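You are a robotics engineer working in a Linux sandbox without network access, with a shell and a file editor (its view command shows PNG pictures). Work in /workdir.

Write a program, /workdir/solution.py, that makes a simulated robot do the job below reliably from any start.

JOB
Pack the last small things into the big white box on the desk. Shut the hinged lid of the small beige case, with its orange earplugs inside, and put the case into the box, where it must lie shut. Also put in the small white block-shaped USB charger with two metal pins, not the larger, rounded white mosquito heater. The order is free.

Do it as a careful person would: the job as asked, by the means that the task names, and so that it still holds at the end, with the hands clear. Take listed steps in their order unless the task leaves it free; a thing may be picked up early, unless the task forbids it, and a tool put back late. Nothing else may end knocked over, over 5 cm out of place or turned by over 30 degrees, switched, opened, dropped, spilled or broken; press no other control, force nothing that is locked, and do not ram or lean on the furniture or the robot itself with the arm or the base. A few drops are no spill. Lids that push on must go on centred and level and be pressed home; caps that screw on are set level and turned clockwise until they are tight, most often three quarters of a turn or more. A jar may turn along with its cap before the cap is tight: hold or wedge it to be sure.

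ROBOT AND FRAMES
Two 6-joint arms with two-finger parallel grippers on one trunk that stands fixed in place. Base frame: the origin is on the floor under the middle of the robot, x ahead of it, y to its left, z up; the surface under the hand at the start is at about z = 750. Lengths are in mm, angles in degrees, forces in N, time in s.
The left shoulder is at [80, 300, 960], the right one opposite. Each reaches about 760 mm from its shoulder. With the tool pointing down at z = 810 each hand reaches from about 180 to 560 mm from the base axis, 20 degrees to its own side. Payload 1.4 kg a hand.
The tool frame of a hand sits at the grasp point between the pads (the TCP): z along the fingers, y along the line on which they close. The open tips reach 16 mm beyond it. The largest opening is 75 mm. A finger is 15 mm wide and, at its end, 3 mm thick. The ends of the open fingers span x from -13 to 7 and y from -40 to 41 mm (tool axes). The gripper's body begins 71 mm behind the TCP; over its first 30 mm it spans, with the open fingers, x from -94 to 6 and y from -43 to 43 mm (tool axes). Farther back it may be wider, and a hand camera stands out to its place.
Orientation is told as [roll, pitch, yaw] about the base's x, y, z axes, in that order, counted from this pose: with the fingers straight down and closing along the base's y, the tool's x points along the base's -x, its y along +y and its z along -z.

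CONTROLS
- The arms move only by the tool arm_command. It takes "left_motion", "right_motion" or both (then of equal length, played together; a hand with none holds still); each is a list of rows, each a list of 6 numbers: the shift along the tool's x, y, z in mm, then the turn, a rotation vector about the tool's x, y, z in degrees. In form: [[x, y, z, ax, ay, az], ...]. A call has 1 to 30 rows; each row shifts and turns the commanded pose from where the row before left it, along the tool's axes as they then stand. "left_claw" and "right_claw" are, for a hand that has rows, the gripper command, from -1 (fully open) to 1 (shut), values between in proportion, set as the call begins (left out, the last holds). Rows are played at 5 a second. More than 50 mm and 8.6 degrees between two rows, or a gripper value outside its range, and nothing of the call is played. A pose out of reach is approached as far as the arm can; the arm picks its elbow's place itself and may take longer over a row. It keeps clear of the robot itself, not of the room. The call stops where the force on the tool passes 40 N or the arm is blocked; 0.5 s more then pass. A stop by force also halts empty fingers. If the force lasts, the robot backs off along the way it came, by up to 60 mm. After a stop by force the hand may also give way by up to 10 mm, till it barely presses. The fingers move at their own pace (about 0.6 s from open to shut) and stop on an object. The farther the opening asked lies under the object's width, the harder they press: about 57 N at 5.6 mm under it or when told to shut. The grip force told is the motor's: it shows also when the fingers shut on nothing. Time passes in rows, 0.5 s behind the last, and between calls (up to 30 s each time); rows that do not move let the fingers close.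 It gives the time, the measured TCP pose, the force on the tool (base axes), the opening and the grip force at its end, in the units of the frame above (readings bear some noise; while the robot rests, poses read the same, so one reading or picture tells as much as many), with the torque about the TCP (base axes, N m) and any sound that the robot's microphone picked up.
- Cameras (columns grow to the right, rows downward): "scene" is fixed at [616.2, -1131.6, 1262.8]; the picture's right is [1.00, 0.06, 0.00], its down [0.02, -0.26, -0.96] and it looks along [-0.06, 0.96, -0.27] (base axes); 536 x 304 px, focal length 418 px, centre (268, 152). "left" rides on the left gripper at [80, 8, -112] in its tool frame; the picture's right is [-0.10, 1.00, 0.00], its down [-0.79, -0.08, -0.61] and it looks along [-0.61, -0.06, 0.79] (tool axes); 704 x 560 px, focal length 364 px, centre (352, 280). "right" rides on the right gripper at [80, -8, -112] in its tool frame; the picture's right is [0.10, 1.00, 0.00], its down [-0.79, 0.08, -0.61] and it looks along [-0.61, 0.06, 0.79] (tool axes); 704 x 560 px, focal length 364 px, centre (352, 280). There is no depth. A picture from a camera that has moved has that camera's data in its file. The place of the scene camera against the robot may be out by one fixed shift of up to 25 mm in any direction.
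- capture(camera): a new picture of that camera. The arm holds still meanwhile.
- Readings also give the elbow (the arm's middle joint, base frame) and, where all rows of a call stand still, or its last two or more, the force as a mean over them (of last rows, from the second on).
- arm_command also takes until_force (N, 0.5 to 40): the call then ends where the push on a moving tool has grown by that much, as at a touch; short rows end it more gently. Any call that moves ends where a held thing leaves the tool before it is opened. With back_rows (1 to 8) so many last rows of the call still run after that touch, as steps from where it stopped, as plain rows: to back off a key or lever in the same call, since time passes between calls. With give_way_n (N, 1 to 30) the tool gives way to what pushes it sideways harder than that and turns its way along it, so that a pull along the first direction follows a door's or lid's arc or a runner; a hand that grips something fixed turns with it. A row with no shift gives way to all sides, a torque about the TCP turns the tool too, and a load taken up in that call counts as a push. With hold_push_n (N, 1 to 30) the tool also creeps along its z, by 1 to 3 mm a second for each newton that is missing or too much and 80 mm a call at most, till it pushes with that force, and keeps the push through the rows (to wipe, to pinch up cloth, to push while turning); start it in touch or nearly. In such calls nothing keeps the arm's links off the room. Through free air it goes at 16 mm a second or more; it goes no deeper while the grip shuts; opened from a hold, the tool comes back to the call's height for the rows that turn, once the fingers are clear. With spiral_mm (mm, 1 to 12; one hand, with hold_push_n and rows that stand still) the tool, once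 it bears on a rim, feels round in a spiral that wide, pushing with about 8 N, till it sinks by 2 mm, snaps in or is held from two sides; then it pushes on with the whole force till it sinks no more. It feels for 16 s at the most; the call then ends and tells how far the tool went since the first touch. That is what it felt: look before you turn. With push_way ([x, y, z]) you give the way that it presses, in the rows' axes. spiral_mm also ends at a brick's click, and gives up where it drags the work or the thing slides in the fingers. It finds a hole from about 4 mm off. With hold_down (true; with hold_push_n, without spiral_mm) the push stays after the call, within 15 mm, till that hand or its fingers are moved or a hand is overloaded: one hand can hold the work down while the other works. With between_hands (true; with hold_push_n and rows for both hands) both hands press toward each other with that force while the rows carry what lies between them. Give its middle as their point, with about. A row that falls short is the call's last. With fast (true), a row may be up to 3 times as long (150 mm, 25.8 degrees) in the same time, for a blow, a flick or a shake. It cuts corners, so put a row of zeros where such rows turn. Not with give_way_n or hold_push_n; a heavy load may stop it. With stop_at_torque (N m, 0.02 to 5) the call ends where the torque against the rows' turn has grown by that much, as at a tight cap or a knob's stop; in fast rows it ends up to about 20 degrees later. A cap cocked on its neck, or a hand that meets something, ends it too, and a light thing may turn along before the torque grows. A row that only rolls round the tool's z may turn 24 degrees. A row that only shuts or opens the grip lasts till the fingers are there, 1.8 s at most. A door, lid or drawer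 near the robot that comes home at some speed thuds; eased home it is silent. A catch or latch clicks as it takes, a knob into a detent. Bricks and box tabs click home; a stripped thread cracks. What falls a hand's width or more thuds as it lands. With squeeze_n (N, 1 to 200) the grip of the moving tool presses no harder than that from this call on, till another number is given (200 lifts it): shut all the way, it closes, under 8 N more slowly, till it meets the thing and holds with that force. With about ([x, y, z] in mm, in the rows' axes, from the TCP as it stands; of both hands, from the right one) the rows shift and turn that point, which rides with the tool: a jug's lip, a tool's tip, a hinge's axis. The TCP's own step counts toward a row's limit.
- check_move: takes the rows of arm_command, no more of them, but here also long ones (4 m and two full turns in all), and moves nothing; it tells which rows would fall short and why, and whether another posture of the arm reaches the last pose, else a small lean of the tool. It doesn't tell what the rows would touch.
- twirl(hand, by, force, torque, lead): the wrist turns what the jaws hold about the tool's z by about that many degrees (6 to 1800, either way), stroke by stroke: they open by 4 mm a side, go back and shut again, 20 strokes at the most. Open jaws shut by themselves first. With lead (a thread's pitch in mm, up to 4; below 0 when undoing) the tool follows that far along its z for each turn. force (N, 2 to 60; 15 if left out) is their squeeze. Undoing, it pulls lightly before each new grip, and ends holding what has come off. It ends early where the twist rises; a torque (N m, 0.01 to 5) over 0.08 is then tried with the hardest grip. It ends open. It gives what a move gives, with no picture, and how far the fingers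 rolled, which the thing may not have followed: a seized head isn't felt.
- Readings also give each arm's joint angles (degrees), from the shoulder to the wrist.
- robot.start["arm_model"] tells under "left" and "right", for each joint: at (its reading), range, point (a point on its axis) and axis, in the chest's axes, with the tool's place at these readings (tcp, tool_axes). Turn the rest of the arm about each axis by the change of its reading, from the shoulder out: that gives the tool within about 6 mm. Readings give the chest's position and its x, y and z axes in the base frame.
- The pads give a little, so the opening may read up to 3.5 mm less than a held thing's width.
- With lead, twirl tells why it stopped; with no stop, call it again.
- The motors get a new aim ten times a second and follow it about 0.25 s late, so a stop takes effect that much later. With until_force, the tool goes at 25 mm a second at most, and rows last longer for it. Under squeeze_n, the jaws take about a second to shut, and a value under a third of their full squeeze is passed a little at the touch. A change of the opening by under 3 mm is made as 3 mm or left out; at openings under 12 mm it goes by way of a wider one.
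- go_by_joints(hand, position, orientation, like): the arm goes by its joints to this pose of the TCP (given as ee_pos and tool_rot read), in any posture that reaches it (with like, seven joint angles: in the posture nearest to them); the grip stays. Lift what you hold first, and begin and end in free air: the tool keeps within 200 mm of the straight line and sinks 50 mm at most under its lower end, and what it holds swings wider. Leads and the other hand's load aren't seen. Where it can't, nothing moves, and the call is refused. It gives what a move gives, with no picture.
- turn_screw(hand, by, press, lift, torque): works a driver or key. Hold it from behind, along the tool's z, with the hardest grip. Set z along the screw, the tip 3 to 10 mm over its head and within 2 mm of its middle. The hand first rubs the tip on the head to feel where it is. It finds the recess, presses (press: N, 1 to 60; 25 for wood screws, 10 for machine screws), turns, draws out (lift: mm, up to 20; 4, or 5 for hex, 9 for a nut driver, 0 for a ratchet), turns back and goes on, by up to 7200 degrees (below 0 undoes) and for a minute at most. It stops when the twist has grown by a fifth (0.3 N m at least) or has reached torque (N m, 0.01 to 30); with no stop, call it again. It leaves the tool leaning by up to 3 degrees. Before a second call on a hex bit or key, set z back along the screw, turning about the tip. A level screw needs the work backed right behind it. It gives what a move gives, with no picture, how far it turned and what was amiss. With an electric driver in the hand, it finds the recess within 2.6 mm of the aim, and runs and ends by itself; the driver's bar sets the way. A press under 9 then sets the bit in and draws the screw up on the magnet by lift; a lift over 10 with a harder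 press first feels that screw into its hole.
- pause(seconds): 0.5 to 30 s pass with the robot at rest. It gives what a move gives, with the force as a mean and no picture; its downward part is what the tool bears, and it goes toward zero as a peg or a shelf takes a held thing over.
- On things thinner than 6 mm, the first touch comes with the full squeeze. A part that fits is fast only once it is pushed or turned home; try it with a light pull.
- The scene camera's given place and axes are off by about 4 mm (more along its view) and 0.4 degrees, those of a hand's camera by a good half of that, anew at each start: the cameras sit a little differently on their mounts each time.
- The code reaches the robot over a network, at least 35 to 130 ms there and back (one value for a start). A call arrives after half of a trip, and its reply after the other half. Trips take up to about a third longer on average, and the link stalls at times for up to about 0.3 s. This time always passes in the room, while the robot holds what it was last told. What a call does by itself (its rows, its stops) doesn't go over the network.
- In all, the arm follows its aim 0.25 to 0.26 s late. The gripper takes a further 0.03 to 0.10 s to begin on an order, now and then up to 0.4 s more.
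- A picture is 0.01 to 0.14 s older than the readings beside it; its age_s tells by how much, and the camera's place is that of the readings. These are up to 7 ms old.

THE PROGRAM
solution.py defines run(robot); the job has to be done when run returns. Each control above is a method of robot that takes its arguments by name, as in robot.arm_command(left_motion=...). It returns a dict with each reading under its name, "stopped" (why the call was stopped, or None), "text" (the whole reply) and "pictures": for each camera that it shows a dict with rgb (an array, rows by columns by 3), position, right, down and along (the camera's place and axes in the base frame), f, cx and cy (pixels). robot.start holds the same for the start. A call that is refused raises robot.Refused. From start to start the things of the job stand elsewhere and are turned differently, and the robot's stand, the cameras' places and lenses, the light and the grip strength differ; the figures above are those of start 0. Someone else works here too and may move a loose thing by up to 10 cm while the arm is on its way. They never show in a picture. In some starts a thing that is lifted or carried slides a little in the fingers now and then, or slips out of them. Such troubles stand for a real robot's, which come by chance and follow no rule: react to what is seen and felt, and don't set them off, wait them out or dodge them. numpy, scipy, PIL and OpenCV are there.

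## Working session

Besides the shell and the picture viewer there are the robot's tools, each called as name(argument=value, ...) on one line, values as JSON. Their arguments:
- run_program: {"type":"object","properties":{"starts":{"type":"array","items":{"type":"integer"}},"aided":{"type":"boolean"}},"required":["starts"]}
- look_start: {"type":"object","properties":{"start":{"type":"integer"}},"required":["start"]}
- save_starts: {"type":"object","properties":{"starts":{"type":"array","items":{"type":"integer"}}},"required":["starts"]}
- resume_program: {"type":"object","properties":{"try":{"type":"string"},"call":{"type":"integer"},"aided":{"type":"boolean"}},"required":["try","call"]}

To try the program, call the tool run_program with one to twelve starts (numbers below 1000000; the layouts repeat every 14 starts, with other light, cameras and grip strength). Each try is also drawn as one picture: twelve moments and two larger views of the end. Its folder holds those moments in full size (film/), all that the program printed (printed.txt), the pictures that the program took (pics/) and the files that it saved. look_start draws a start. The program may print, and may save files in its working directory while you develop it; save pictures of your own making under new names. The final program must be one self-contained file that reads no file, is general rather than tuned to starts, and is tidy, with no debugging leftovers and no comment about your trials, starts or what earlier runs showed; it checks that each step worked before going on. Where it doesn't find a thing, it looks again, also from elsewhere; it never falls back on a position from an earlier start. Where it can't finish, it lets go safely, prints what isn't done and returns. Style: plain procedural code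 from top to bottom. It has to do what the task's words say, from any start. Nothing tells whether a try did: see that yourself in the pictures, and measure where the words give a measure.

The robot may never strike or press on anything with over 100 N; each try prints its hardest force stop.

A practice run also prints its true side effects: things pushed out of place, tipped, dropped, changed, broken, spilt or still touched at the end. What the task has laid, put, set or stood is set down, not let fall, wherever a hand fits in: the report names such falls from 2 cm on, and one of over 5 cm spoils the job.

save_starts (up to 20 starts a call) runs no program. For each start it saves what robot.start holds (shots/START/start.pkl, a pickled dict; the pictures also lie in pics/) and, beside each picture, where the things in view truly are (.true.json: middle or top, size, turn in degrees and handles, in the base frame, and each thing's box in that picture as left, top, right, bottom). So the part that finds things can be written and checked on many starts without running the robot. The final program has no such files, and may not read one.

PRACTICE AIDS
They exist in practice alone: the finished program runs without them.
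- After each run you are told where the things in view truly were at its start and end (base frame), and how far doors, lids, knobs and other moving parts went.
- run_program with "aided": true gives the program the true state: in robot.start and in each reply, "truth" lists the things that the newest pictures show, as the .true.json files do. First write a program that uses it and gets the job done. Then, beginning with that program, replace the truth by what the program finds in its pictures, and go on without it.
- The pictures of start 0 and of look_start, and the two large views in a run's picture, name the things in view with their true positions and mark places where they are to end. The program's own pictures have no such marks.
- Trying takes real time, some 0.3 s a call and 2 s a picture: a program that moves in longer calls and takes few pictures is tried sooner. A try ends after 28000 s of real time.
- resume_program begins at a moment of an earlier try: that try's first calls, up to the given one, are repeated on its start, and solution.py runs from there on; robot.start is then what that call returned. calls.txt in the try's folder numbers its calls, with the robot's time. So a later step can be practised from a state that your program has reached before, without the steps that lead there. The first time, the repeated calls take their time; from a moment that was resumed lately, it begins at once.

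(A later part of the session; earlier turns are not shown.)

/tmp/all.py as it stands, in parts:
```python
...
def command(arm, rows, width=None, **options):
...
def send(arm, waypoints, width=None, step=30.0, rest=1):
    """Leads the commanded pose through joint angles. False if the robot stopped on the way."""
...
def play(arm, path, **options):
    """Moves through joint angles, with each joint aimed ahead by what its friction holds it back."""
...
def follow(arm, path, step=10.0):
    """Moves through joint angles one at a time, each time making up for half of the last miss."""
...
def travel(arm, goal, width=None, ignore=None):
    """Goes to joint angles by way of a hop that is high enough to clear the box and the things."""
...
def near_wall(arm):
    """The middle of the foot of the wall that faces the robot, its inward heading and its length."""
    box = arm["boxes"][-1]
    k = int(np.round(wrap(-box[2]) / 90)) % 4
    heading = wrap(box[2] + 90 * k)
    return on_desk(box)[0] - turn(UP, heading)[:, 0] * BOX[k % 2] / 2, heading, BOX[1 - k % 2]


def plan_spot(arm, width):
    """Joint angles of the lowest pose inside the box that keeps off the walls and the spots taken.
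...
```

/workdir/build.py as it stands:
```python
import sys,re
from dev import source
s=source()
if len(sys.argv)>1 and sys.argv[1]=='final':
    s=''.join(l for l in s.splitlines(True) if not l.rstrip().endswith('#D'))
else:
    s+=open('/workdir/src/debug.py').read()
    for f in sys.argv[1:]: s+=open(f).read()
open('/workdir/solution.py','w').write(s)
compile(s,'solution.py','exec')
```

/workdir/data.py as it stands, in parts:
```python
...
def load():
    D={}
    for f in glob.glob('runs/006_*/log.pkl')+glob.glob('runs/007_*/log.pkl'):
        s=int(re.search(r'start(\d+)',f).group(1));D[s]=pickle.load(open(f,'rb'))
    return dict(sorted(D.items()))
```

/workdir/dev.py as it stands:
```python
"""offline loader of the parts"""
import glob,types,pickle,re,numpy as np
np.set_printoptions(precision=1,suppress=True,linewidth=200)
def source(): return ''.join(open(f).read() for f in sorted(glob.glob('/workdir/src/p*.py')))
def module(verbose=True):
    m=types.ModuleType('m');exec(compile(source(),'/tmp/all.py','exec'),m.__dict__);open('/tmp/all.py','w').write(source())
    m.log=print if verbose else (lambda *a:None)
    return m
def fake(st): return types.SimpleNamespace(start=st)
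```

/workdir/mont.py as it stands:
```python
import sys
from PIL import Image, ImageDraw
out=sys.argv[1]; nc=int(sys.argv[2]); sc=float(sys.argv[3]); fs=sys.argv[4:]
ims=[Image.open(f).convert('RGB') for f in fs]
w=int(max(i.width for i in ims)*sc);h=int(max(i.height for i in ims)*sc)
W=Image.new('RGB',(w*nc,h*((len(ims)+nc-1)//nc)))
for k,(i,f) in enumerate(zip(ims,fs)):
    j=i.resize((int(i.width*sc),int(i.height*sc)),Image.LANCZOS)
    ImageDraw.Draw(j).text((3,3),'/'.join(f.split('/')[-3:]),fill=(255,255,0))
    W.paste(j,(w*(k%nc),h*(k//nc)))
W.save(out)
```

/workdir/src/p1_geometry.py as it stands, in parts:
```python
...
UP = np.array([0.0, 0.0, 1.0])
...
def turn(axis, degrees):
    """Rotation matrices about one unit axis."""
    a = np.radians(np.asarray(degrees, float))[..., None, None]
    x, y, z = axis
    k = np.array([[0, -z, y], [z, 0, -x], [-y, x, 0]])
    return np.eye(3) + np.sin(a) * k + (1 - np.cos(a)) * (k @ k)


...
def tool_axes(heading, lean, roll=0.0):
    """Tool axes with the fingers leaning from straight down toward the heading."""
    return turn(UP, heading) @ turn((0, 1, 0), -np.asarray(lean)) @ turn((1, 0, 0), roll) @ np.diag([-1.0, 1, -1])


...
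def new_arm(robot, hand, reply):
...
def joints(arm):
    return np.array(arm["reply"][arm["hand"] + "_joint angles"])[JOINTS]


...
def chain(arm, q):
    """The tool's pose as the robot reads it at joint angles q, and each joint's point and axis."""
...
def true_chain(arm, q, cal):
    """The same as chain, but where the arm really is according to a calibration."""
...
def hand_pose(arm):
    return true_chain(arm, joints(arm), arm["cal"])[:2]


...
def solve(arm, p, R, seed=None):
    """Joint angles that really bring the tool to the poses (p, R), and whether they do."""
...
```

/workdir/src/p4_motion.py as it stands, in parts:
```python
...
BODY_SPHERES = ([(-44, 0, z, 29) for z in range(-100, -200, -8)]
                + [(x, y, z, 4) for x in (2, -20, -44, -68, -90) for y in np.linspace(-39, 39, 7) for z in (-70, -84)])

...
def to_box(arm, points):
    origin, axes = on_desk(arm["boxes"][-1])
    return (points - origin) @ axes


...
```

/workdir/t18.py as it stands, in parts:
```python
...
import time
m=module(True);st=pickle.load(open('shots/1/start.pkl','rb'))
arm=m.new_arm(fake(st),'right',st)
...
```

```bash
cd /workdir; cat > t24.py <<'E'
import pickle,sys,numpy as np
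from dev import *
m=module(False)
np.set_printoptions(precision=1,suppress=True,linewidth=220)
st,D=pickle.load(open(sys.argv[1]+'/dump.pkl','rb'))
arm=m.new_arm(fake(st),'right',st)
for i in range(int(sys.argv[2]),int(sys.argv[3])):
    d=D[i-1]
    if d[0]!='move': cal=d[2];continue
    q=np.array(d[3]['right_joint angles'])[m.JOINTS]
    p,R=m.chain(arm,q)[:2]
    T=[t['centre'] for t in d[3]['truth'] if sys.argv[4] in t['name']]
    print(i,d[3]['time_s'],'q',q[1:4],'aim',d[2][1:4],'ee',d[3]['right_ee_pos'],'aim-ee',(m.chain(arm,d[2])[0]-d[3]['right_ee_pos']).round(0),'elb',d[3]['right_elbow'][::2],T)
print([d[2] for d in D if d[0]=='look'][-1])
E
python3 t24.py runs/012_start11 90 101 beige; python3 t24.py runs/012_start2 34 43 "usb charger"
```

```text
90 151.1 q [65.3 40.3 15.7] aim [65.5 41.  14.7] ee [710.2, -61.3, 902.5] aim-ee [ 1. -1. -5.] elb [299.0, 1070.0] [[714.0, -58.0, 906.0]]
91 152.5 q [66.4 42.3 13.1] aim [67.  42.6 12.6] ee [710.5, -62.0, 882.4] aim-ee [ 0. -1. -8.] elb [300.8, 1066.1] [[715.0, -59.0, 887.0]]
92 153.7 q [69.4 40.3 13.1] aim [69.4 40.8 12.1] ee [712.6, -62.0, 861.5] aim-ee [ 2. -1. -1.] elb [306.0, 1053.0] [[716.0, -59.0, 865.0]]
93 154.9 q [71.1 40.  12.1] aim [72.  39.2 12. ] ee [713.7, -61.8, 847.2] aim-ee [ 1. -1. -5.] elb [308.9, 1045.9] [[717.0, -59.0, 851.0]]
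94 156.3 q [80.9 26.8 21.6] aim [79.4 26.6 20.3] ee [708.9, -65.7, 801.1] aim-ee [ 9.  2. 23.] elb [319.9, 1001.9] [[726.0, -58.0, 839.0]]
95 157.7 q [81.8 25.1 21.6] aim [79.4 26.6 20.3] ee [711.9, -64.3, 802.1] aim-ee [ 6.  0. 22.] elb [320.1, 998.1] [[731.0, -40.0, 767.0]]
96 158.7 q [75.9 32.6 15.4] aim [76.7 31.6 16. ] ee [719.3, -59.7, 834.4] aim-ee [ 0. -2. -3.] elb [314.9, 1024.1] [[731.0, -40.0, 767.0]]
97 159.9 q [82.2 24.2 22.6] aim [81.  25.3 20.7] ee [711.1, -64.5, 800.6] aim-ee [ 5.  0. 12.] elb [320.9, 995.7] [[731.0, -40.0, 767.0]]
98 161.6 q [76.7 27.5 18.5] aim [77.2 27.  19.4] ee [725.3, -61.9, 854.0] aim-ee [-2. -2. -5.] elb [316.9, 1021.0] [[731.0, -40.0, 767.0]]
99 162.9 q [69.9 41.3  9.7] aim [70.7 40.  12.1] ee [718.7, -62.5, 859.5] aim-ee [-5.  1. -8.] elb [308.1, 1051.2] [[731.0, -40.0, 767.0]]
100 163.9 q [69.1 43.5 12.1] aim [68.4 41.6 13. ] ee [705.3, -64.9, 844.3] aim-ee [ 4.  3. 20.] elb [306.0, 1053.8] [[731.0, -40.0, 767.0]]
[-0.   1.9  0.1 -4.1 -1.8  3.4 -0.8 -0.2 -0.5 -0.4 -0.9 -0.2 -0.  -0.4  0.5 -0.   0.1 -0.1  0.7 -0.5 -3.   0.1 -0.1  0.  14.9  0.7 -2. ]
34 62.8 q [61.4 41.6 30.3] aim [61.8 41.4 30. ] ee [678.2, -98.4, 893.8] aim-ee [ 2. -2. -2.] elb [297.9, 1085.9] [[683.0, -103.0, 855.0]]
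35 63.9 q [63.8 39.9 29.2] aim [63.9 40.  29. ] ee [685.3, -98.4, 882.5] aim-ee [ 1. -2. -2.] elb [303.0, 1076.9] [[689.0, -103.0, 843.0]]
36 65.3 q [66.4 38.6 28.8] aim [66.5 39.  28.6] ee [686.9, -98.2, 863.3] aim-ee [ 0. -2. -3.] elb [308.0, 1065.9] [[688.0, -103.0, 824.0]]
37 66.5 q [69.5 31.2 29.2] aim [70.6 33.9 31.1] ee [705.1, -93.9, 879.0] aim-ee [-15.  -8. -35.] elb [314.0, 1052.1] [[686.0, -105.0, 807.0]]
38 67.8 q [70.8 33.7 30.2] aim [72.5 34.1 32.3] ee [692.2, -98.8, 844.8] aim-ee [-12.  -5. -27.] elb [315.9, 1047.1] [[686.0, -106.0, 807.0]]
39 68.9 q [71.1 33.6 29.9] aim [77.8 25.  38.6] ee [692.9, -98.1, 842.9] aim-ee [-15.  -6. -37.] elb [315.9, 1044.9] [[688.0, -106.0, 807.0]]
40 69.9 q [70.2 33.6 31.1] aim [69.4 34.4 30.8] ee [690.5, -99.0, 850.1] aim-ee [-1. -0.  4.] elb [315.0, 1049.0] [[684.0, -107.0, 808.0]]
41 71.0 q [65.6 38.9 29.4] aim [65.4 39.8 28.3] ee [685.5, -98.2, 869.1] aim-ee [ 1.  0. -1.] elb [307.0, 1069.1] [[694.0, -104.0, 843.0]]
42 72.2 q [63.1 41.6 29.8] aim [63.  41.1 29.2] ee [678.6, -100.2, 876.4] aim-ee [3. 2. 7.] elb [301.9, 1079.0] [[683.0, -107.0, 835.0]]
[-0.   1.7 -0.   6.4  0.6  0.5 -0.8 -0.1 -0.6 -0.1 -0.4 -0.1  0.1  0.9  0.4  0.4 -0.2 -0.1  0.1  0.8 -2.1  0.2 -0.3 -0.   6.4  1.3 -0.6]
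```

```bash
cd /workdir; cat > x3.py <<'E'

def revive(robot, run, call):
    import types
    st, D = pickle.load(open("/workdir/runs/%s/dump.pkl" % run, "rb"))
    arm = new_arm(types.SimpleNamespace(start=st), "right", st)
    arm["robot"], arm["reply"] = robot, robot.start
    looks = [d for d in D[:call] if d[0] == "look"]
    arm["cal"], arm["boxes"] = looks[-1][2], looks[-1][3]
    arm["aim"] = arm["goal"] = [d for d in D[:call] if d[0] == "move"][-1][2]
    return arm, D
def show(arm, name="beige"):
    r = arm["reply"]
    print("%.2f" % r["time_s"], joints(arm)[1:4], r["right_ee_pos"], np.round(r["right_wrist_force"]), [t["centre"] for t in r.get("truth", []) if name in t["name"]])
E
cat > x4.py <<'E'
def main(robot):
    arm, D = revive(robot, "012_start11", 93)
    send(arm, [D[93][2]], step=10.0); show(arm); print(arm["reply"]["text"][:600])
    for k in range(8):
        command(arm, [[0.0] * 6]); show(arm)
    for k in range(5):
        arm["reply"] = robot.pause(seconds=0.5 + 0.1 * k); show(arm)
E
python3 build.py x3.py x4.py
```

```text
(no output)
```

resume_program(try="012_start11", call=93, aided=true)

```text
start 11: the program ran to its end; ended at 170 s after 14 calls; force stops 0; side effects: earplug case lid is still touched; picture: runs/013_start11/film.png
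truly, at the start (base frame, mm): earplug case lid middle [508.0, 50.0, 785.0], turned to 100.0 degrees (shut 0.0, open 115.0); beige earplug case middle [480.0, 50.0, 757.0], turned -90.0 degrees; big white box middle [736.0, -13.0, 812.0], turned -91.0 degrees; white usb charger middle [500.0, -130.0, 763.0], turned -89.0 degrees; orange earplug middle [474.0, 50.0, 759.0], turned 0.0 degrees; orange earplug middle [486.0, 50.0, 759.0], turned -179.0 degrees; white carton of cotton pads middle [668.0, 122.0, 762.0], turned -91.0 degrees; flat white carton of floss middle [733.0, 121.0, 758.0], turned -91.0 degrees; thick white supply flex middle [614.0, 612.0, 738.0]; slim white toothbrush carton middle [739.0, 53.0, 762.0], turned -91.0 degrees; cap of the shampoo tube middle [722.0, 21.0, 767.0], turned -92.0 degrees
truly, at the end (base frame, mm): earplug case lid middle [706.0, -66.0, 814.0], turned to 0.0 degrees (shut 0.0, open 115.0); beige earplug case middle [709.0, -64.0, 804.0], turned -85.0 degrees; big white box middle [729.0, -18.0, 812.0], turned -92.0 degrees; orange earplug middle [698.0, -59.0, 803.0], turned -11.0 degrees; orange earplug middle [705.0, -74.0, 803.0], turned 5.0 degrees; pale pouch with a shower cap middle [680.0, -49.0, 759.0]; black comb middle [720.0, -7.0, 755.0], turned -95.0 degrees; cap of the shampoo tube middle [716.0, 17.0, 767.0], turned -92.0 degrees; white tube of shampoo middle [773.0, 15.0, 760.0], turned -92.0 degrees; slim white toothbrush carton middle [733.0, 48.0, 762.0], turned -92.0 degrees; white carton of cotton buds middle [807.0, 80.0, 765.0], turned -92.0 degrees; flat white carton of floss middle [727.0, 116.0, 758.0], turned -92.0 degrees; white carton of cotton pads middle [662.0, 118.0, 762.0], turned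 -92.0 degrees; flat usb plug of the cream cable middle [872.0, 23.0, 754.0], turned 164.0 degrees; white carton of thread middle [800.0, 114.0, 762.0], turned -92.0 degrees; blue battery pack one middle [923.0, -13.0, 761.0], turned -97.0 degrees
truly, parts that move: earplug case lid turns from 0 (shut) to 115 (open) degrees: 100 at the start, -0 to 100 on the way, 0 at the end
156.20 [80.6 26.7 21.1] [711.2, -64.2, 806.1] [11.  5. -2.] [[728.0, -56.0, 841.0]]
time_s: 156.2
left_ee_pos: [393.6, 299.5, 890.9]
left_tool_rot: [0.4, 0.7, -0.6]
left_wrist_force: [-0.1, 0.6, -0.2]
left_ft_torque: [-0.02, 0.04, 0.0]
left_grip_width: 75.2
left_grip_force: 0.1
left_joint angles: [0.3, 26.4, 0.0, 92.5, 61.8, 90.4, -0.2]
left_elbow: [197.0, 299.1, 1195.9]
right_ee_pos: [711.2, -64.2, 806.1]
right_tool_rot: [1.4, -52.8, 4.2]
right_wrist_force: [11.0, 5.1, -1.7]
right_ft_torque: [-0.09, 0.14, -0.01]
right_grip_width: 53.2
right_grip_force: 32.6
right_joint angles: [22.3, 80.6, 0.0, 26.7, 21.1, 102.9, 11.1]
right_elbow: [319.0, -193.8, 1003.1]
right joints allow 
157.00 [80.6 27.1 20.5] [711.8, -64.1, 805.3] [12.  6. -2.] [[711.0, -63.0, 806.0]]
158.00 [80.6 27.5 20.5] [710.7, -64.3, 802.8] [10.  5. -2.] [[709.0, -64.0, 803.0]]
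158.80 [80.5 27.5 20.5] [710.8, -64.3, 802.8] [11.  5. -2.] [[709.0, -64.0, 803.0]]
159.70 [80.5 27.5 20.5] [710.8, -64.3, 802.8] [11.  5. -2.] [[709.0, -64.0, 803.0]]
160.50 [80.5 27.5 20.5] [710.8, -64.4, 802.9] [11.  4. -3.] [[709.0, -64.0, 803.0]]
161.30 [80.5 27.5 20.5] [710.8, -64.4, 802.9] [10.  4. -3.] [[709.0, -64.0, 803.0]]
162.10 [80.5 27.5 20.4] [710.8, -64.4, 803.0] [11.  4. -3.] [[709.0, -64.0, 803.0]]
162.90 [80.5 27.5 20.4] [710.8, -64.5, 803.0] [10.  4. -3.] [[709.0, -64.0, 803.0]]
164.10 [80.5 27.6 20.4] [710.8, -64.5, 803.1] [10.  5. -3.] [[709.0, -64.0, 803.0]]
165.30 [80.5 27.6 20.4] [710.8, -64.6, 803.2] [10.  4. -3.] [[709.0, -64.0, 803.0]]
166.60 [80.4 27.6 20.4] [710.9, -64.6, 803.3] [10.  4. -1.] [[709.0, -64.0, 804.0]]
168.00 [80.4 27.6 20.4] [710.9, -64.7, 803.3] [10.  5. -2.] [[709.0, -64.0, 804.0]]
169.50 [80.4 27.6 20.4] [710.8, -64.9, 803.2] [10.  4. -2.] [[709.0, -64.0, 804.0]]
```

```bash
cd /workdir; cat > t25.py <<'E'
import pickle,sys,numpy as np
from dev import *
m=module(False)
np.set_printoptions(precision=1,suppress=True,linewidth=220)
for run in sys.argv[1:]:
    st,D=pickle.load(open(run+'/dump.pkl','rb'))
    arm=m.new_arm(fake(st),'right',st);out=[]
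    for i,d in enumerate(D):
        if d[0]!='look' or d[5] is None or D[i-1][0]!='move': continue
        cal,boxes,load=d[2],d[3],d[5];arm['cal']=cal;arm['boxes']=boxes
        r=D[i-1][3];q=np.array(r['right_joint angles'])[m.JOINTS]
        p,R=m.true_chain(arm,q,cal)[:2]
        if (p-m.near_wall(arm)[0])[0]<20: continue
        case=r['right_grip_width']>38
        T=[t for t in r['truth'] if ('beige' if case else 'usb charger') in t['name']];B=[t for t in r['truth'] if 'big white' in t['name']]
        if not T or not B: continue
        c=load[::2].mean(0)*(1-(.36 if case else .5))+load[1::2].mean(0)*(.36 if case else .5)
        foot,h,_=m.near_wall(arm)
        mod=(p+R@c-foot)@m.turn(m.UP,h)
        Rb=m.turn(m.UP,B[0]['yaw']+90);tf=np.r_[B[0]['centre'][:2],750]-Rb[:,0]*114
        tru=(np.array(T[0]['centre'])-tf)@Rb
        out.append('%s %s'%('case' if case else 'chg',(tru-mod).round(0)))
    print(run,'box',boxes[-1],len(boxes),'true-model',out[:2],out[-1:] if len(out)>2 else '')
E
python3 t25.py runs/012_start{0,2,3,5,11,13}; python3 mont.py m.png 2 1.3 runs/012_start2/film/{01,11}*.png; grep -n "grip plan\|still there" runs/012_start*/log.txt | grep -v start2/ | cut -c1-110
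```

```text
runs/012_start0 box [730.4 -59.6  -1.2] 1 true-model ['chg [11.  2.  2.]', 'case [ 3. -0. -1.]'] 
runs/012_start2 box [712.5 -21.3  -2.4] 1 true-model ['chg [5. 1. 4.]', 'chg [7. 0. 1.]'] ['case [4. 1. 1.]']
runs/012_start3 box [740.5   0.6  -0.5] 1 true-model ['chg [9. 3. 2.]', 'case [ 0.  1. -2.]'] 
runs/012_start5 box [740.2 -12.7  -1. ] 1 true-model ['chg [11.  1.  2.]', 'case [ 4. -0. -2.]'] 
runs/012_start11 box [742.5 -11.6  -1.3] 2 true-model ['chg [9. 1. 2.]', 'case [ 8. -2.  1.]'] 
runs/012_start13 box [731.5 -20.   -2.4] 2 true-model ['chg [8. 1. 1.]', 'case [ 3. -2. -1.]'] 
runs/012_start0/log.txt:60: grip plan 0 41 0.0 26.0
runs/012_start0/log.txt:67: still there [ 1.5  3.3  0.2  0.  -0.7] 1.0
runs/012_start0/log.txt:68: grip plan 0 41 0.0 25.0
runs/012_start0/log.txt:191: grip plan 0 41 0.0 21.0
runs/012_start0/log.txt:198: still there [-0.3  3.5  0.3 -2.   1.2] 0.81
runs/012_start0/log.txt:199: grip plan 0 41 0.0 22.0
runs/012_start11/log.txt:57: grip plan 0 41 0.0 25.0
runs/012_start11/log.txt:64: still there [-0.6  1.3  0.2  0.  -0.7] 1.0
runs/012_start11/log.txt:65: grip plan 0 41 0.0 25.0
runs/012_start11/log.txt:186: grip plan 0 41 0.0 20.0
runs/012_start11/log.txt:192: still there [-3.5  2.  -0.1 -2.1  1.3] 0.88
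runs/012_start11/log.txt:193: grip plan 0 41 0.0 22.0
runs/012_start13/log.txt:61: grip plan 0 41 0.0 26.0
runs/012_start13/log.txt:68: still there [ 0.7 -0.8 -0.2  0.  -0.6] 1.0
runs/012_start13/log.txt:69: grip plan 0 41 0.0 25.0
runs/012_start13/log.txt:195: grip plan 180 41 0.0 20.0
runs/012_start13/log.txt:202: still there [  -3.2    0.4 -180.1   -3.     1.7] 0.94
runs/012_start13/log.txt:203: grip plan 0 41 0.0 22.0
runs/012_start3/log.txt:60: grip plan 0 41 0.0 26.0
runs/012_start3/log.txt:67: still there [ 0.7  0.7 -0.   0.  -0.4] 1.0
runs/012_start3/log.txt:68: grip plan 0 41 0.0 25.0
runs/012_start3/log.txt:198: grip plan 0 41 0.0 20.0
runs/012_start3/log.txt:205: still there [ -0.6   2.3 180.1  -1.7   1.3] 0.82
runs/012_start3/log.txt:206: grip plan 180 41 0.0 21.0
runs/012_start5/log.txt:58: grip plan 0 41 0.0 26.0
runs/012_start5/log.txt:65: still there [ 0.5  3.2  0.2 -0.  -1. ] 1.0
runs/012_start5/log.txt:66: grip plan 0 41 0.0 25.0
runs/012_start5/log.txt:189: grip plan 0 41 0.0 20.0
runs/012_start5/log.txt:195: still there [-2.6 -0.9 -0.4 -2.3  2.5] 0.82
runs/012_start5/log.txt:196: grip plan 0 41 0.0 23.0
```

```bash
cd /workdir; cat > t26.py <<'E'
import pickle,sys,numpy as np
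from dev import *
m=module(False)
np.set_printoptions(precision=0,suppress=True,linewidth=220)
for run in sys.argv[1:]:
    st,D=pickle.load(open(run+'/dump.pkl','rb'))
    arm=m.new_arm(fake(st),'right',st);last=None;print(run);n=0
    for i,d in enumerate(D):
        if d[0]=='look': arm['cal'],arm['boxes']=d[2],d[3];continue
        r=d[3];q=np.array(r['right_joint angles'])[m.JOINTS]
        if not arm['boxes']: continue
        p,R=m.true_chain(arm,q,arm['cal'])[:2]
        B=[t['centre'] for t in r['truth'] if 'big white' in t['name']]
        moved=B and last and B[0]!=last
        if B: delta=np.subtract(B[0],last or B[0]);last=B[0]
        if (moved or r['stopped']) and n<7:
            n+=1
            foot,h,L=m.near_wall(arm);F=m.turn(m.UP,h)
            loc=(p-foot)@F
            e=m.Rotation.from_matrix(F.T@R@np.diag([-1,1,-1])).as_euler('xyz',True)
            near=[(foot+F@[0,loc[1]+y,125]-p)@R for y in(-43,43)]
            side=[(foot+F@[loc[0]+x,-L/2+3,125]-p)@R for x in(-60,0)]
            print(i+1,'stop' if r['stopped'] else delta[:2],'w%.0f'%r['right_grip_width'],'loc',loc,'rpy',e,'near rim',*near,'side rim',*side)
E
python3 t26.py runs/012_start{2,3,11,13}; ls runs/012_start2/film; sed -n 1,12p vis2.py
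```

```text
runs/012_start2
39 stop w28 loc [ 67. -91.  58.] rpy [  8. -37.  -4.] near rim [ 11. -35. -97.] [ 16.  50. -90.] side rim [  4. -49. -94.] [-44. -50. -58.]
74 stop w28 loc [ 70. -90.  64.] rpy [  8. -38.  -4.] near rim [ 15. -36. -95.] [ 20.  50. -87.] side rim [  6. -51. -90.] [-41. -51. -53.]
107 [-1.  0.] w28 loc [ 79. -85.  88.] rpy [ 10. -41.  -6.] near rim [ 32. -36. -84.] [ 39.  49. -74.] side rim [ 16. -57. -74.] [-29. -58. -35.]
108 stop w28 loc [ 69. -87.  65.] rpy [  8. -38.  -4.] near rim [ 15. -35. -93.] [ 21.  50. -85.] side rim [  7. -53. -90.] [-40. -54. -53.]
143 stop w28 loc [ 72. -88.  69.] rpy [ 10. -38.  -5.] near rim [ 19. -35. -92.] [ 25.  50. -83.] side rim [  8. -52. -87.] [-39. -53. -50.]
179 stop w28 loc [ 71. -88.  69.] rpy [  9. -38.  -5.] near rim [ 18. -35. -92.] [ 24.  50. -83.] side rim [  9. -52. -87.] [-38. -53. -49.]
212 stop w28 loc [ 63. -90.  52.] rpy [  7. -36.  -4.] near rim [  6. -35. -99.] [ 11.  51. -92.] side rim [  3. -50. -99.] [-46. -51. -64.]
runs/012_start3
41 [-2. -2.] w38 loc [ 85. -89.  82.] rpy [ 13. -51.  -9.] near rim [ 15. -35. -97.] [ 24.  50. -88.] side rim [ -2. -52. -79.] [-39. -52. -32.]
100 [-5. -1.] w63 loc [ 84. -46.  66.] rpy [ 10. -55.  -3.] near rim [  -1.  -28. -108.] [  1.  57. -96.] side rim [-17. -89. -96.] [-51. -95. -48.]
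runs/012_start11
40 [-1. -1.] w38 loc [ 79. -89.  51.] rpy [ 11. -50.  -8.] near rim [ -11.  -32. -111.] [  -3.   53. -104.] side rim [-24. -49. -98.] [-62. -49. -52.]
41 [-5. -4.] w38 loc [ 89. -89.  90.] rpy [ 15. -55. -12.] near rim [ 16. -36. -97.] [ 26.  49. -89.] side rim [ -2. -53. -75.] [-36. -54. -25.]
42 [-1.  0.] w38 loc [ 84. -93.  82.] rpy [ 11. -53.  -9.] near rim [ 11. -37. -96.] [ 18.  48. -90.] side rim [ -5. -50. -78.] [-40. -50. -30.]
runs/012_start13
41 [-17.  -8.] w38 loc [ 90. -89. 101.] rpy [ 15. -54. -12.] near rim [ 26. -37. -92.] [ 37.  48. -83.] side rim [  7. -54. -69.] [-27. -55. -20.]
95 [-3.  0.] w54 loc [ 90. -42.  90.] rpy [ 15. -53.  -9.] near rim [ 21. -32. -98.] [ 29.  53. -87.] side rim [ -2. -96. -83.] [-38. -99. -35.]
100 [-2. -1.] w63 loc [ 75. -49.  57.] rpy [ 10. -47.  -5.] near rim [  -2.  -32. -105.] [  3.  53. -95.] side rim [ -15.  -89. -100.] [-56. -91. -56.]
102 [-3.  0.] w63 loc [ 87. -43. 106.] rpy [ 13. -54.  -7.] near rim [ 31. -35. -87.] [ 38.  50. -76.] side rim [ 11. -98. -73.] [ -24. -102.  -24.]
00_0s.png
01_41s.png
02_66s.png
03_109s.png
04_142s.png
05_205s.png
06_263s.png
07_363s.png
08_454s.png
09_635s.png
10_742s.png
11_854s.png
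from vis import *
DESK=750.
# calibration: joint offsets, gains, bends, camera mount, lift, tilt
CAL_SIGMA=np.r_[[.01,3,3,4,3,4],[.4,1,1,1,.5,.3],[.1,.5,.5,.4,.2,.1],[1.3]*3,[.2]*3,10,1.2,1.2]
MID=np.array([20,45,60,45,90,0.])
def true_pose(a,cal,q):
    u=(q-MID)/45
    p,R=a.fk(q+cal[:6]+cal[6:12]*u+cal[12:18]*u*u)
    T=rv([cal[25],cal[26],0]);o=np.array([500,0,DESK])
    return o+T@(p-o)+[0,0,cal[24]],T@R
def true_camera(a,cal,V):
    p,R=true_pose(a,cal,V['q'])
```

```bash
cd /workdir; sed -i 's/for y in np.linspace(-39, 39, 7) for z in (-70, -84)\])/for y in np.linspace(-39, 39, 7) for z in (-70, -84, -97)])/' src/p4_motion.py; cat > t27.py <<'E'
from dev import *
m=module(True);st=pickle.load(open('shots/1/start.pkl','rb'))
def show(arm,q):
    p,R=m.true_chain(arm,q,arm['cal'])[:2];foot,h,_=m.near_wall(arm);F=m.turn(m.UP,h)
    return '%s %s e%.0f'%(((p-foot)@F).round(),m.Rotation.from_matrix(F.T@R@np.diag([-1,1,-1])).as_euler('xyz',True).round(),q[2])
np.set_printoptions(precision=0)
for s in (0,2,3,5,11,13):
    st,D=pickle.load(open('runs/012_start%d/dump.pkl'%s,'rb'))
    L=[d for d in D if d[0]=='look'][7]
    for lim in (20,26,32):
        arm=m.new_arm(fake(st),'right',st);arm['cal'],arm['boxes']=L[2],L[3];arm['range'][2,0]=lim;o=''
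        for w in (40,64):
            q=m.plan_spot(arm,w)
            if q is None: o+=' none';break
            arm['spots'].append(m.to_box(arm,m.true_chain(arm,q,arm['cal'])[0]));o+=' | '+show(arm,q)
        print(s,lim,o.replace('. ',' ').replace('.]',']'))
E
python3 t27.py
```

```text
0 20  | [ 74 -92  45] [  9 -39  -6] e21 | [ 82 -40  53] [ 10 -46  -7] e20
0 26  | [ 75 -92  46] [  9 -40  -6] e26 | [ 83 -40  54] [ 10 -46  -7] e26
0 32  | [ 77 -92  47] [  9 -41  -6] e32 | [ 85 -41  56] [ 10 -48  -8] e32
2 20  | [ 65 -91  37] [  8 -32  -4] e20 | [ 76 -40  46] [  9 -41  -6] e20
2 26  | [ 66 -91  38] [  8 -33  -5] e26 | [ 78 -40  48] [  9 -42  -6] e26
2 32  | [ 69 -91  40] [  8 -35  -5] e32 | [ 80 -40  50] [ 10 -44  -7] e32
3 20  | [ 86 -93  57] [ 10 -49  -8] e20 | [ 95 -42  70] [ 13 -58 -11] e20
3 26  | [ 87 -93  58] [ 11 -50  -8] e26 | [ 96 -42  72] [ 14 -59 -12] e26
3 32  | [ 88 -94  60] [ 11 -51  -9] e32 | [ 97 -42  75] [ 14 -61 -13] e32
5 20  | [ 84 -93  55] [ 10 -47  -7] e20 | [ 93 -42  67] [ 12 -56 -10] e20
5 26  | [ 85 -93  56] [ 10 -48  -8] e26 | [ 94 -42  69] [ 13 -57 -11] e26
5 32  | [ 87 -93  58] [ 11 -50  -8] e32 | [ 96 -42  71] [ 13 -59 -12] e32
11 20  | [ 89 -94  61] [ 11 -52  -9] e20 | [ 98 -42  75] [ 15 -62 -13] e20
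11 26  | [ 90 -94  62] [ 11 -53  -9] e26 | [ 76 -44  83] [ 12 -54   7] e26
11 32  | [ 91 -94  65] [ 12 -54 -10] e32 none
13 20  | [ 88 -94  60] [ 11 -51  -9] e21 | [ 97 -42  74] [ 14 -61 -13] e23
13 26  | [ 89 -94  61] [ 11 -52  -9] e26 | [ 76 -43  82] [ 12 -53   7] e26
13 32  | [ 91 -94  64] [ 12 -54  -9] e32 none
```

```bash
cd /workdir; grep -n "LOOK" runs/012_start2/log.txt | sed -n 7,9p | cut -c1-40; cat > x4.py <<'E'
def main(robot):
    arm, D = revive(robot, "012_start2", 14)
    def tb():
        return np.array([t["centre"][:2] + [t["yaw"]] for t in arm["reply"]["truth"] if "big white" in t["name"]][0])
    box0 = arm["boxes"][-1].copy(); t0 = np.array([736, -13, -91.])
    def go(depth, z, lean, n=1):
        foot, h, L = near_wall(arm)
        q, ok = solve(arm, foot + turn(UP, h) @ [depth, -75, z], tool_axes(h, lean), arm["goal"])
        if not ok: return None
        return q
    def where():
        foot, h, L = near_wall(arm); p, R = hand_pose(arm); F = turn(UP, h); loc = (p - foot) @ F
        return loc, (foot + F @ [0, loc[1], 125] - p) @ R
    for lean in (38, 48, 58):
        s, c = np.sin(np.radians(lean)), np.cos(np.radians(lean))
        d0 = 101 * s + 6 * c + 6
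        q = go(d0, 160, lean)
        if q is None: print("no reach", lean); continue
        travel(arm, q, 40)
        corner = 101 * c - 6 * s
        for h in np.array([-28, -16, -6, 4, 10]) + corner:
            for way in ((-1, 1) if h > corner - 10 else (-1,)):
                q = go(d0, 125 - h, lean)
                if q is None: print("no reach", lean, h); break
                follow(arm, np.linspace(arm["goal"], q, 4)[1:], 2.0)
                b = tb(); msg = "none"
                for k in range(1, 22):
                    q = go(d0 + way * 2 * k, 125 - h, lean)
                    if q is None: msg = "reach"; break
                    if not play(arm, [q], step=1.0): msg = "stop"; break
                    if np.abs(tb() - b)[:2].max() >= 1: msg = "moved %s" % (tb() - b); break
                arm["boxes"][-1] = box0 + tb() - t0
                loc, rim = where()
                print(lean, way, "depth %.0f h %.0f" % (loc[0], 125 - loc[2]), "rim in tool %.0f %.0f" % (rim[0], rim[2]), msg)
                q = go(d0, 125 - h, lean)
                if q is not None: play(arm, [q], step=2.0)
        play(arm, [go(d0, 110, lean), go(d0, 160, lean)], step=4.0)
E
python3 build.py x3.py x4.py
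```

```text
47:   @14 LOOK True {'case': ('case', ar
52:   @16 LOOK True {}
59:   @18 LOOK True {'case': ('case', ar
```

resume_program(try="012_start2", call=14, aided=true)

```text
start 2: the program ran to its end; ended at 268 s after 159 calls; force stops 1, the hardest at 40 N; side effects: none; picture: runs/014_start2/film.png
truly, at the start (base frame, mm): earplug case lid middle [508.0, 50.0, 785.0], turned to 100.0 degrees (shut 0.0, open 115.0); beige earplug case middle [480.0, 50.0, 757.0], turned -90.0 degrees; big white box middle [736.0, -13.0, 812.0], turned -91.0 degrees; white usb charger middle [500.0, -130.0, 763.0], turned -89.0 degrees; orange earplug middle [474.0, 50.0, 759.0], turned 0.0 degrees; orange earplug middle [486.0, 50.0, 759.0], turned -179.0 degrees; white carton of cotton pads middle [668.0, 122.0, 762.0], turned -91.0 degrees; flat white carton of floss middle [733.0, 121.0, 758.0], turned -91.0 degrees; thick white supply flex middle [614.0, 612.0, 738.0]
truly, at the end (base frame, mm): earplug case lid middle [508.0, 50.0, 785.0], turned to 100.0 degrees (shut 0.0, open 115.0); beige earplug case middle [480.0, 50.0, 757.0], turned -90.0 degrees; big white box middle [736.0, -14.0, 812.0], turned -91.0 degrees; white usb charger middle [500.0, -130.0, 763.0], turned -89.0 degrees; broad white shoe cloth carton middle [735.0, -137.0, 762.0], turned -91.0 degrees; brown bottle of hair oil middle [808.0, -62.0, 766.0], turned -91.0 degrees; cap of the toner bottle middle [833.0, -97.0, 766.0], turned 89.0 degrees; small yellow pack of plasters middle [833.0, -19.0, 759.0], turned -93.0 degrees; slim white toothbrush carton middle [738.0, 52.0, 762.0], turned -91.0 degrees; flat usb plug of the long grey cable middle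 [884.0, -72.0, 754.0], turned 83.0 degrees; white carton of cotton buds middle [812.0, 85.0, 765.0], turned -91.0 degrees; flat white carton of floss middle [732.0, 120.0, 758.0], turned -91.0 degrees; white carton of cotton pads middle [667.0, 121.0, 762.0], turned -91.0 degrees; output plug of pack two middle [922.0, -144.0, 755.0], turned 113.0 degrees; blue battery pack one middle [923.0, -13.0, 761.0], turned -97.0 degrees; white carton of thread middle [805.0, 119.0, 762.0], turned -91.0 degrees
truly, parts that move: earplug case lid turns from 0 (shut) to 115 (open) degrees: 100 at the start, 100 to 100 on the way, 100 at the end
no reach 38
no reach 48
58 -1 depth 53 h 20 rim in tool 11 -56 none
58 -1 depth 59 h 29 rim in tool 6 -65 none
58 -1 depth 71 h 43 rim in tool 1 -83 moved [-2. -1.  0.]
t163 stopped in row 3 (right hand): the force on the tool passed its limit at 40 N (the readings are from after the stop); the commanded pose is now the me
58 1 depth 125 h 58 rim in tool 22 -136 stop
58 -1 depth 73 h 48 rim in tool -3 -87 moved [-1.  0.  0.]
58 1 depth 111 h 53 rim in tool 16 -122 moved [1. 0. 0.]
58 -1 depth 72 h 56 rim in tool -11 -91 moved [-1.  0.  0.]
58 1 depth 110 h 55 rim in tool 13 -122 moved [2. 0. 0.]
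```

```bash
cd /workdir; cat > x4.py <<'E'
def main(robot):
    arm, D = revive(robot, "012_start2", 36)
    for k in (36, 37):
        send(arm, [D[k][2]], step=10.0, rest=0); show(arm, "usb charger")
        for k in range(9):
            arm["reply"] = robot.capture(camera="right"); show(arm, "usb charger")
    robot.capture(camera="scene")
    print(arm["reply"]["text"].split("right_elbow")[1][:700])
E
python3 build.py x3.py x4.py
```

```text
(no output)
```

resume_program(try="012_start2", call=36, aided=true)

```text
start 2: the program crashed; ended at 66 s after 2 calls; force stops 0; side effects: usb charger is still touched; box is still touched; picture: runs/015_start2/film.png
truly, at the start (base frame, mm): earplug case lid middle [508.0, 50.0, 785.0], turned to 100.0 degrees (shut 0.0, open 115.0); beige earplug case middle [480.0, 50.0, 757.0], turned -90.0 degrees; big white box middle [736.0, -13.0, 812.0], turned -91.0 degrees; white usb charger middle [500.0, -130.0, 763.0], turned -89.0 degrees; orange earplug middle [474.0, 50.0, 759.0], turned 0.0 degrees; orange earplug middle [486.0, 50.0, 759.0], turned -179.0 degrees; white carton of cotton pads middle [668.0, 122.0, 762.0], turned -91.0 degrees; flat white carton of floss middle [733.0, 121.0, 758.0], turned -91.0 degrees; thick white supply flex middle [614.0, 612.0, 738.0]
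truly, at the end (base frame, mm): earplug case lid middle [508.0, 50.0, 785.0], turned to 100.0 degrees (shut 0.0, open 115.0); beige earplug case middle [480.0, 50.0, 757.0], turned -90.0 degrees; big white box middle [736.0, -13.0, 812.0], turned -91.0 degrees; flat usb plug of the long grey cable middle [884.0, -72.0, 754.0], turned 83.0 degrees; white carton of cotton pads middle [668.0, 122.0, 762.0], turned -91.0 degrees; flat white carton of floss middle [733.0, 121.0, 758.0], turned -91.0 degrees; white carton of cotton buds middle [812.0, 85.0, 765.0], turned -91.0 degrees; orange earplug middle [486.0, 50.0, 759.0], turned -179.0 degrees; output plug of pack two middle [922.0, -144.0, 755.0], turned 113.0 degrees; orange earplug middle [474.0, 50.0, 759.0], turned 0.0 degrees; white carton of thread middle [806.0, 119.0, 762.0], turned -91.0 degrees; blue battery pack one middle [923.0, -13.0, 761.0], turned -97.0 degrees; output lead of pack two middle [973.0, -38.0, 753.0]; charging lead of pack two middle [985.0, -42.0, 761.0]; flat usb plug of the thick white cable middle [993.0, -114.0, 754.0], turned 80.0 degrees; output plug of pack one middle [829.0, 178.0, 755.0], turned 110.0 degrees
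truly, parts that move: earplug case lid turns from 0 (shut) to 115 (open) degrees: 100 at the start, 100 to 100 on the way, 100 at the end
66.40 [69.8 31.2 29.5] [703.7, -94.3, 874.7] [-10.  -3.   3.] [[686.0, -105.0, 807.0]]
Traceback (most recent call last):
  File "solution.py", line 1152, in run
    main(robot)
    ~~~~^^^^^^^
  File "solution.py", line 1174, in main
    arm["reply"] = robot.capture(camera="right"); show(arm, "usb charger")
                                                  ~~~~^^^^^^^^^^^^^^^^^^^^
  File "solution.py", line 1168, in show
    print("%.2f" % r["time_s"], joints(arm)[1:4], r["right_ee_pos"], np.round(r["right_wrist_force"]), [t["centre"] for t in r.get("truth", []) if name in t["name"]])
                   ~^^^^^^^^^^
KeyError: 'time_s'
```

```bash
cd /workdir; cat > x4.py <<'E'
def main(robot):
    arm, D = revive(robot, "012_start2", 36)
    for k in (36, 37):
        send(arm, [D[k][2]], step=10.0, rest=0); show(arm, "usb charger")
        print(np.round(robot.capture(camera="right")["pictures"]["right"]["position"], 1), end=" ")
        for k in range(5):
            r = robot.capture(camera="right"); print(np.round(r["pictures"]["right"]["position"], 1), [t["centre"] for t in r["truth"] if "usb charger" in t["name"]], end=" ")
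        print()
        command(arm, [[0.0] * 6]); show(arm, "usb charger")
    robot.capture(camera="scene"); robot.capture(camera="left")
E
python3 build.py x3.py x4.py
```

```text
(no output)
```

resume_program(try="012_start2", call=36, aided=true)

```text
start 2: the program ran to its end; ended at 70 s after 18 calls; force stops 1, the hardest at 40 N; side effects: usb charger is still touched; box is still touched; picture: runs/016_start2/film.png
truly, at the start (base frame, mm): earplug case lid middle [508.0, 50.0, 785.0], turned to 100.0 degrees (shut 0.0, open 115.0); beige earplug case middle [480.0, 50.0, 757.0], turned -90.0 degrees; big white box middle [736.0, -13.0, 812.0], turned -91.0 degrees; white usb charger middle [500.0, -130.0, 763.0], turned -89.0 degrees; orange earplug middle [474.0, 50.0, 759.0], turned 0.0 degrees; orange earplug middle [486.0, 50.0, 759.0], turned -179.0 degrees; white carton of cotton pads middle [668.0, 122.0, 762.0], turned -91.0 degrees; flat white carton of floss middle [733.0, 121.0, 758.0], turned -91.0 degrees; thick white supply flex middle [614.0, 612.0, 738.0]
truly, at the end (base frame, mm): earplug case lid middle [508.0, 50.0, 785.0], turned to 100.0 degrees (shut 0.0, open 115.0); beige earplug case middle [480.0, 50.0, 757.0], turned -90.0 degrees; big white box middle [736.0, -13.0, 812.0], turned -91.0 degrees; flat usb plug of the long grey cable middle [884.0, -72.0, 754.0], turned 83.0 degrees; white carton of cotton pads middle [668.0, 122.0, 762.0], turned -91.0 degrees; white carton of cotton buds middle [812.0, 85.0, 765.0], turned -91.0 degrees; flat white carton of floss middle [733.0, 121.0, 758.0], turned -91.0 degrees; orange earplug middle [486.0, 50.0, 759.0], turned -179.0 degrees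; output plug of pack two middle [922.0, -144.0, 755.0], turned 113.0 degrees; orange earplug middle [474.0, 50.0, 759.0], turned 0.0 degrees; white carton of thread middle [805.0, 119.0, 762.0], turned -91.0 degrees; blue battery pack one middle [923.0, -13.0, 761.0], turned -97.0 degrees; output lead of pack two middle [973.0, -38.0, 753.0]; charging lead of pack two middle [985.0, -42.0, 761.0]; flat usb plug of the thick white cable middle [993.0, -114.0, 754.0], turned 80.0 degrees; output plug of pack one middle [829.0, 178.0, 755.0], turned 110.0 degrees
truly, parts that move: earplug case lid turns from 0 (shut) to 115 (open) degrees: 100 at the start, 100 to 100 on the way, 100 at the end
66.40 [69.8 31.2 29.5] [703.7, -94.3, 874.7] [-10.  -3.   3.] [[686.0, -105.0, 807.0]]
[ 567.  -106.3  888.4] [ 567.8 -105.8  890.8] [[686.0, -105.0, 807.0]] [ 567.3 -106.   889. ] [[686.0, -105.0, 807.0]] [ 566.  -106.6  886.9] [[685.0, -106.0, 807.0]] [ 564.4 -106.9  884.6] [[685.0, -106.0, 807.0]] [ 563.2 -107.8  882.7] [[685.0, -106.0, 807.0]] 
t68 stopped in row 1 (right hand): the force on the tool passed its limit at 40 N (the readings are from after the stop); the commanded pose is now the me
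67.70 [71.2 34.1 29.8] [690.8, -98.1, 837.7] [13.  6. -1.] [[689.0, -105.0, 809.0]]
68.80 [69.9 34.8 29.2] [692.9, -97.1, 849.3] [-15.  -5.   2.] [[688.0, -105.0, 807.0]]
[ 555.6 -108.9  867.3] [ 553.9 -109.1  865.9] [[687.0, -105.0, 807.0]] [ 553.9 -109.2  866. ] [[687.0, -105.0, 807.0]] [ 555.3 -109.2  866.3] [[687.0, -105.0, 807.0]] [ 555.3 -109.   866.3] [[687.0, -105.0, 807.0]] [ 555.2 -108.7  866.3] [[687.0, -105.0, 807.0]] 
70.00 [70.3 34.6 29.6] [691.5, -97.7, 845.2] [-10.  -4.   0.] [[687.0, -105.0, 807.0]]
```

```bash
cd /workdir; ls runs/016_start2/pics | tail -8; python3 - <<'E'
from PIL import Image
import glob
f=sorted(glob.glob('runs/016_start2/pics/*scene.png'))[-1]
a=Image.open(f).crop((200,60,440,290)).resize((960,920),Image.LANCZOS)
import numpy as np
a=Image.fromarray(np.uint8(255*(np.array(a.convert('RGB'))/255.)**0.6))
b=Image.open(sorted(glob.glob('runs/016_start2/pics/*right.png'))[-1]).convert('RGB')
b=Image.fromarray(np.uint8(255*(np.array(b)/255.)**0.6))
o=Image.new('RGB',(960+704,920));o.paste(a,(0,0));o.paste(b,(960,0));o.save('m.png')
E
```

```text
064_right.json
064_right.png
065_right.json
065_right.png
067_scene.json
067_scene.png
068_left.json
068_left.png
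```

View /workdir/m.png

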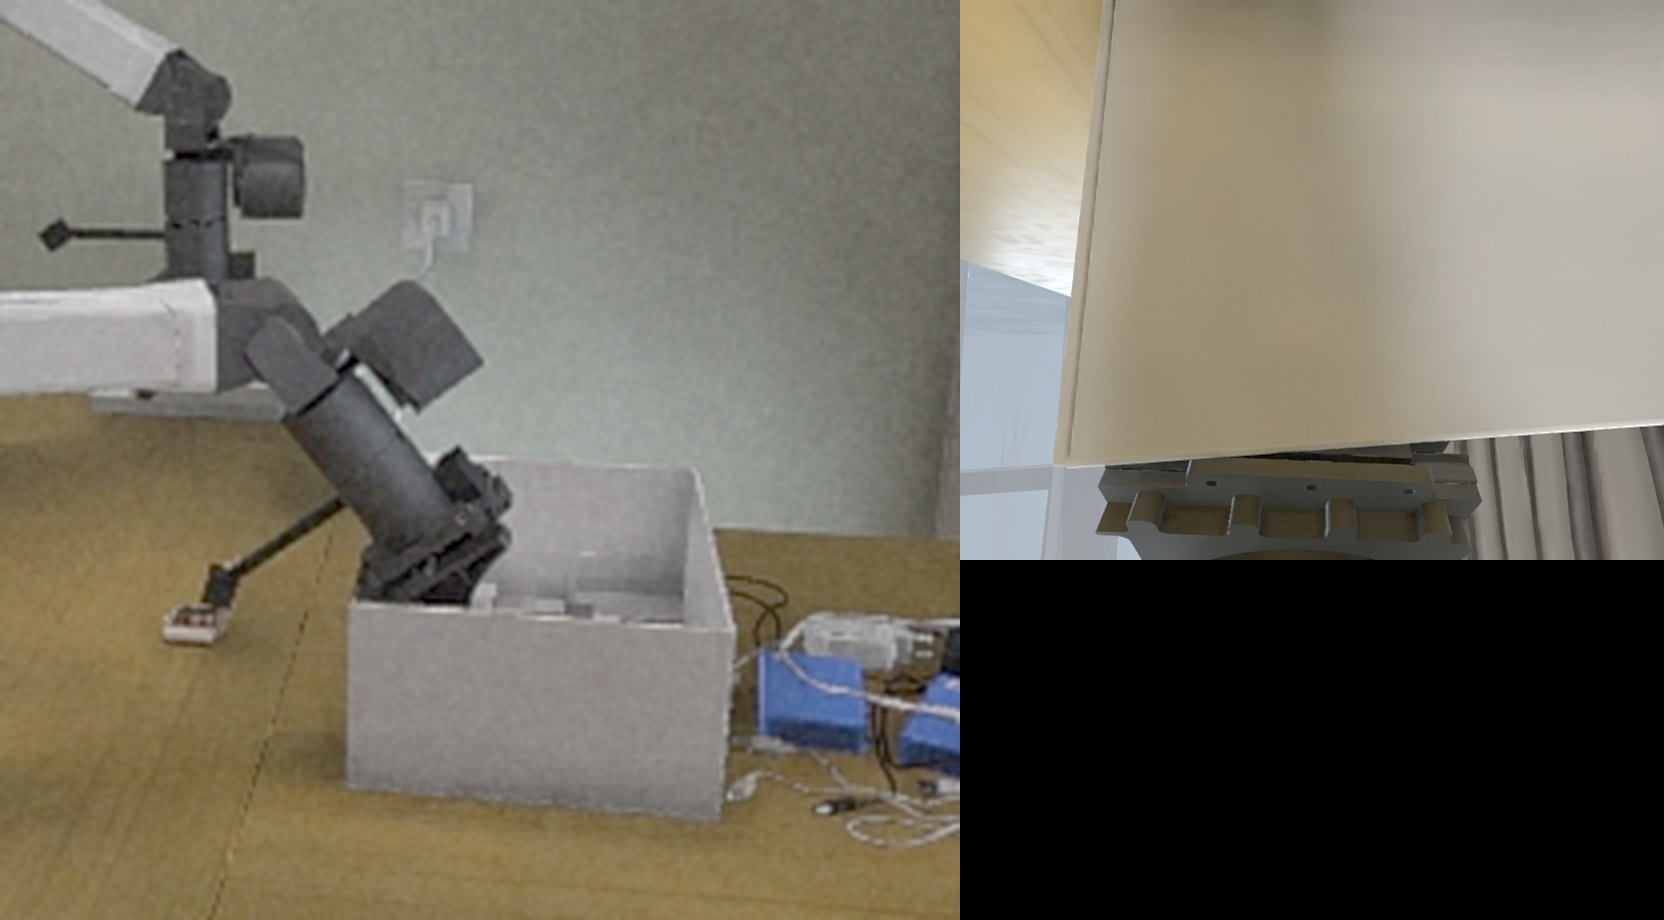

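```bash
cd /workdir; cat > x4.py <<'E'
def main(robot):
    arm, D = revive(robot, "012_start11", 93)
    a, b = D[92][2], D[93][2]
    for n, goal in ((24, b), (24, a), (8, b), (8, a), (2, b), (2, a)):
        send(arm, np.linspace(arm["aim"], goal, n + 1)[1:], step=20.0, rest=0); print(n, np.round(chain(arm, goal)[0]), end=" "); show(arm)
        for k in range(4):
            r = robot.capture(camera="right"); print(np.round(r["pictures"]["right"]["position"][2]), [t["centre"][2] for t in r["truth"] if "beige" in t["name"]], end=" ")
        command(arm, [[0.0] * 6]); show(arm)
E
python3 build.py x3.py x4.py
```

```text
(no output)
```

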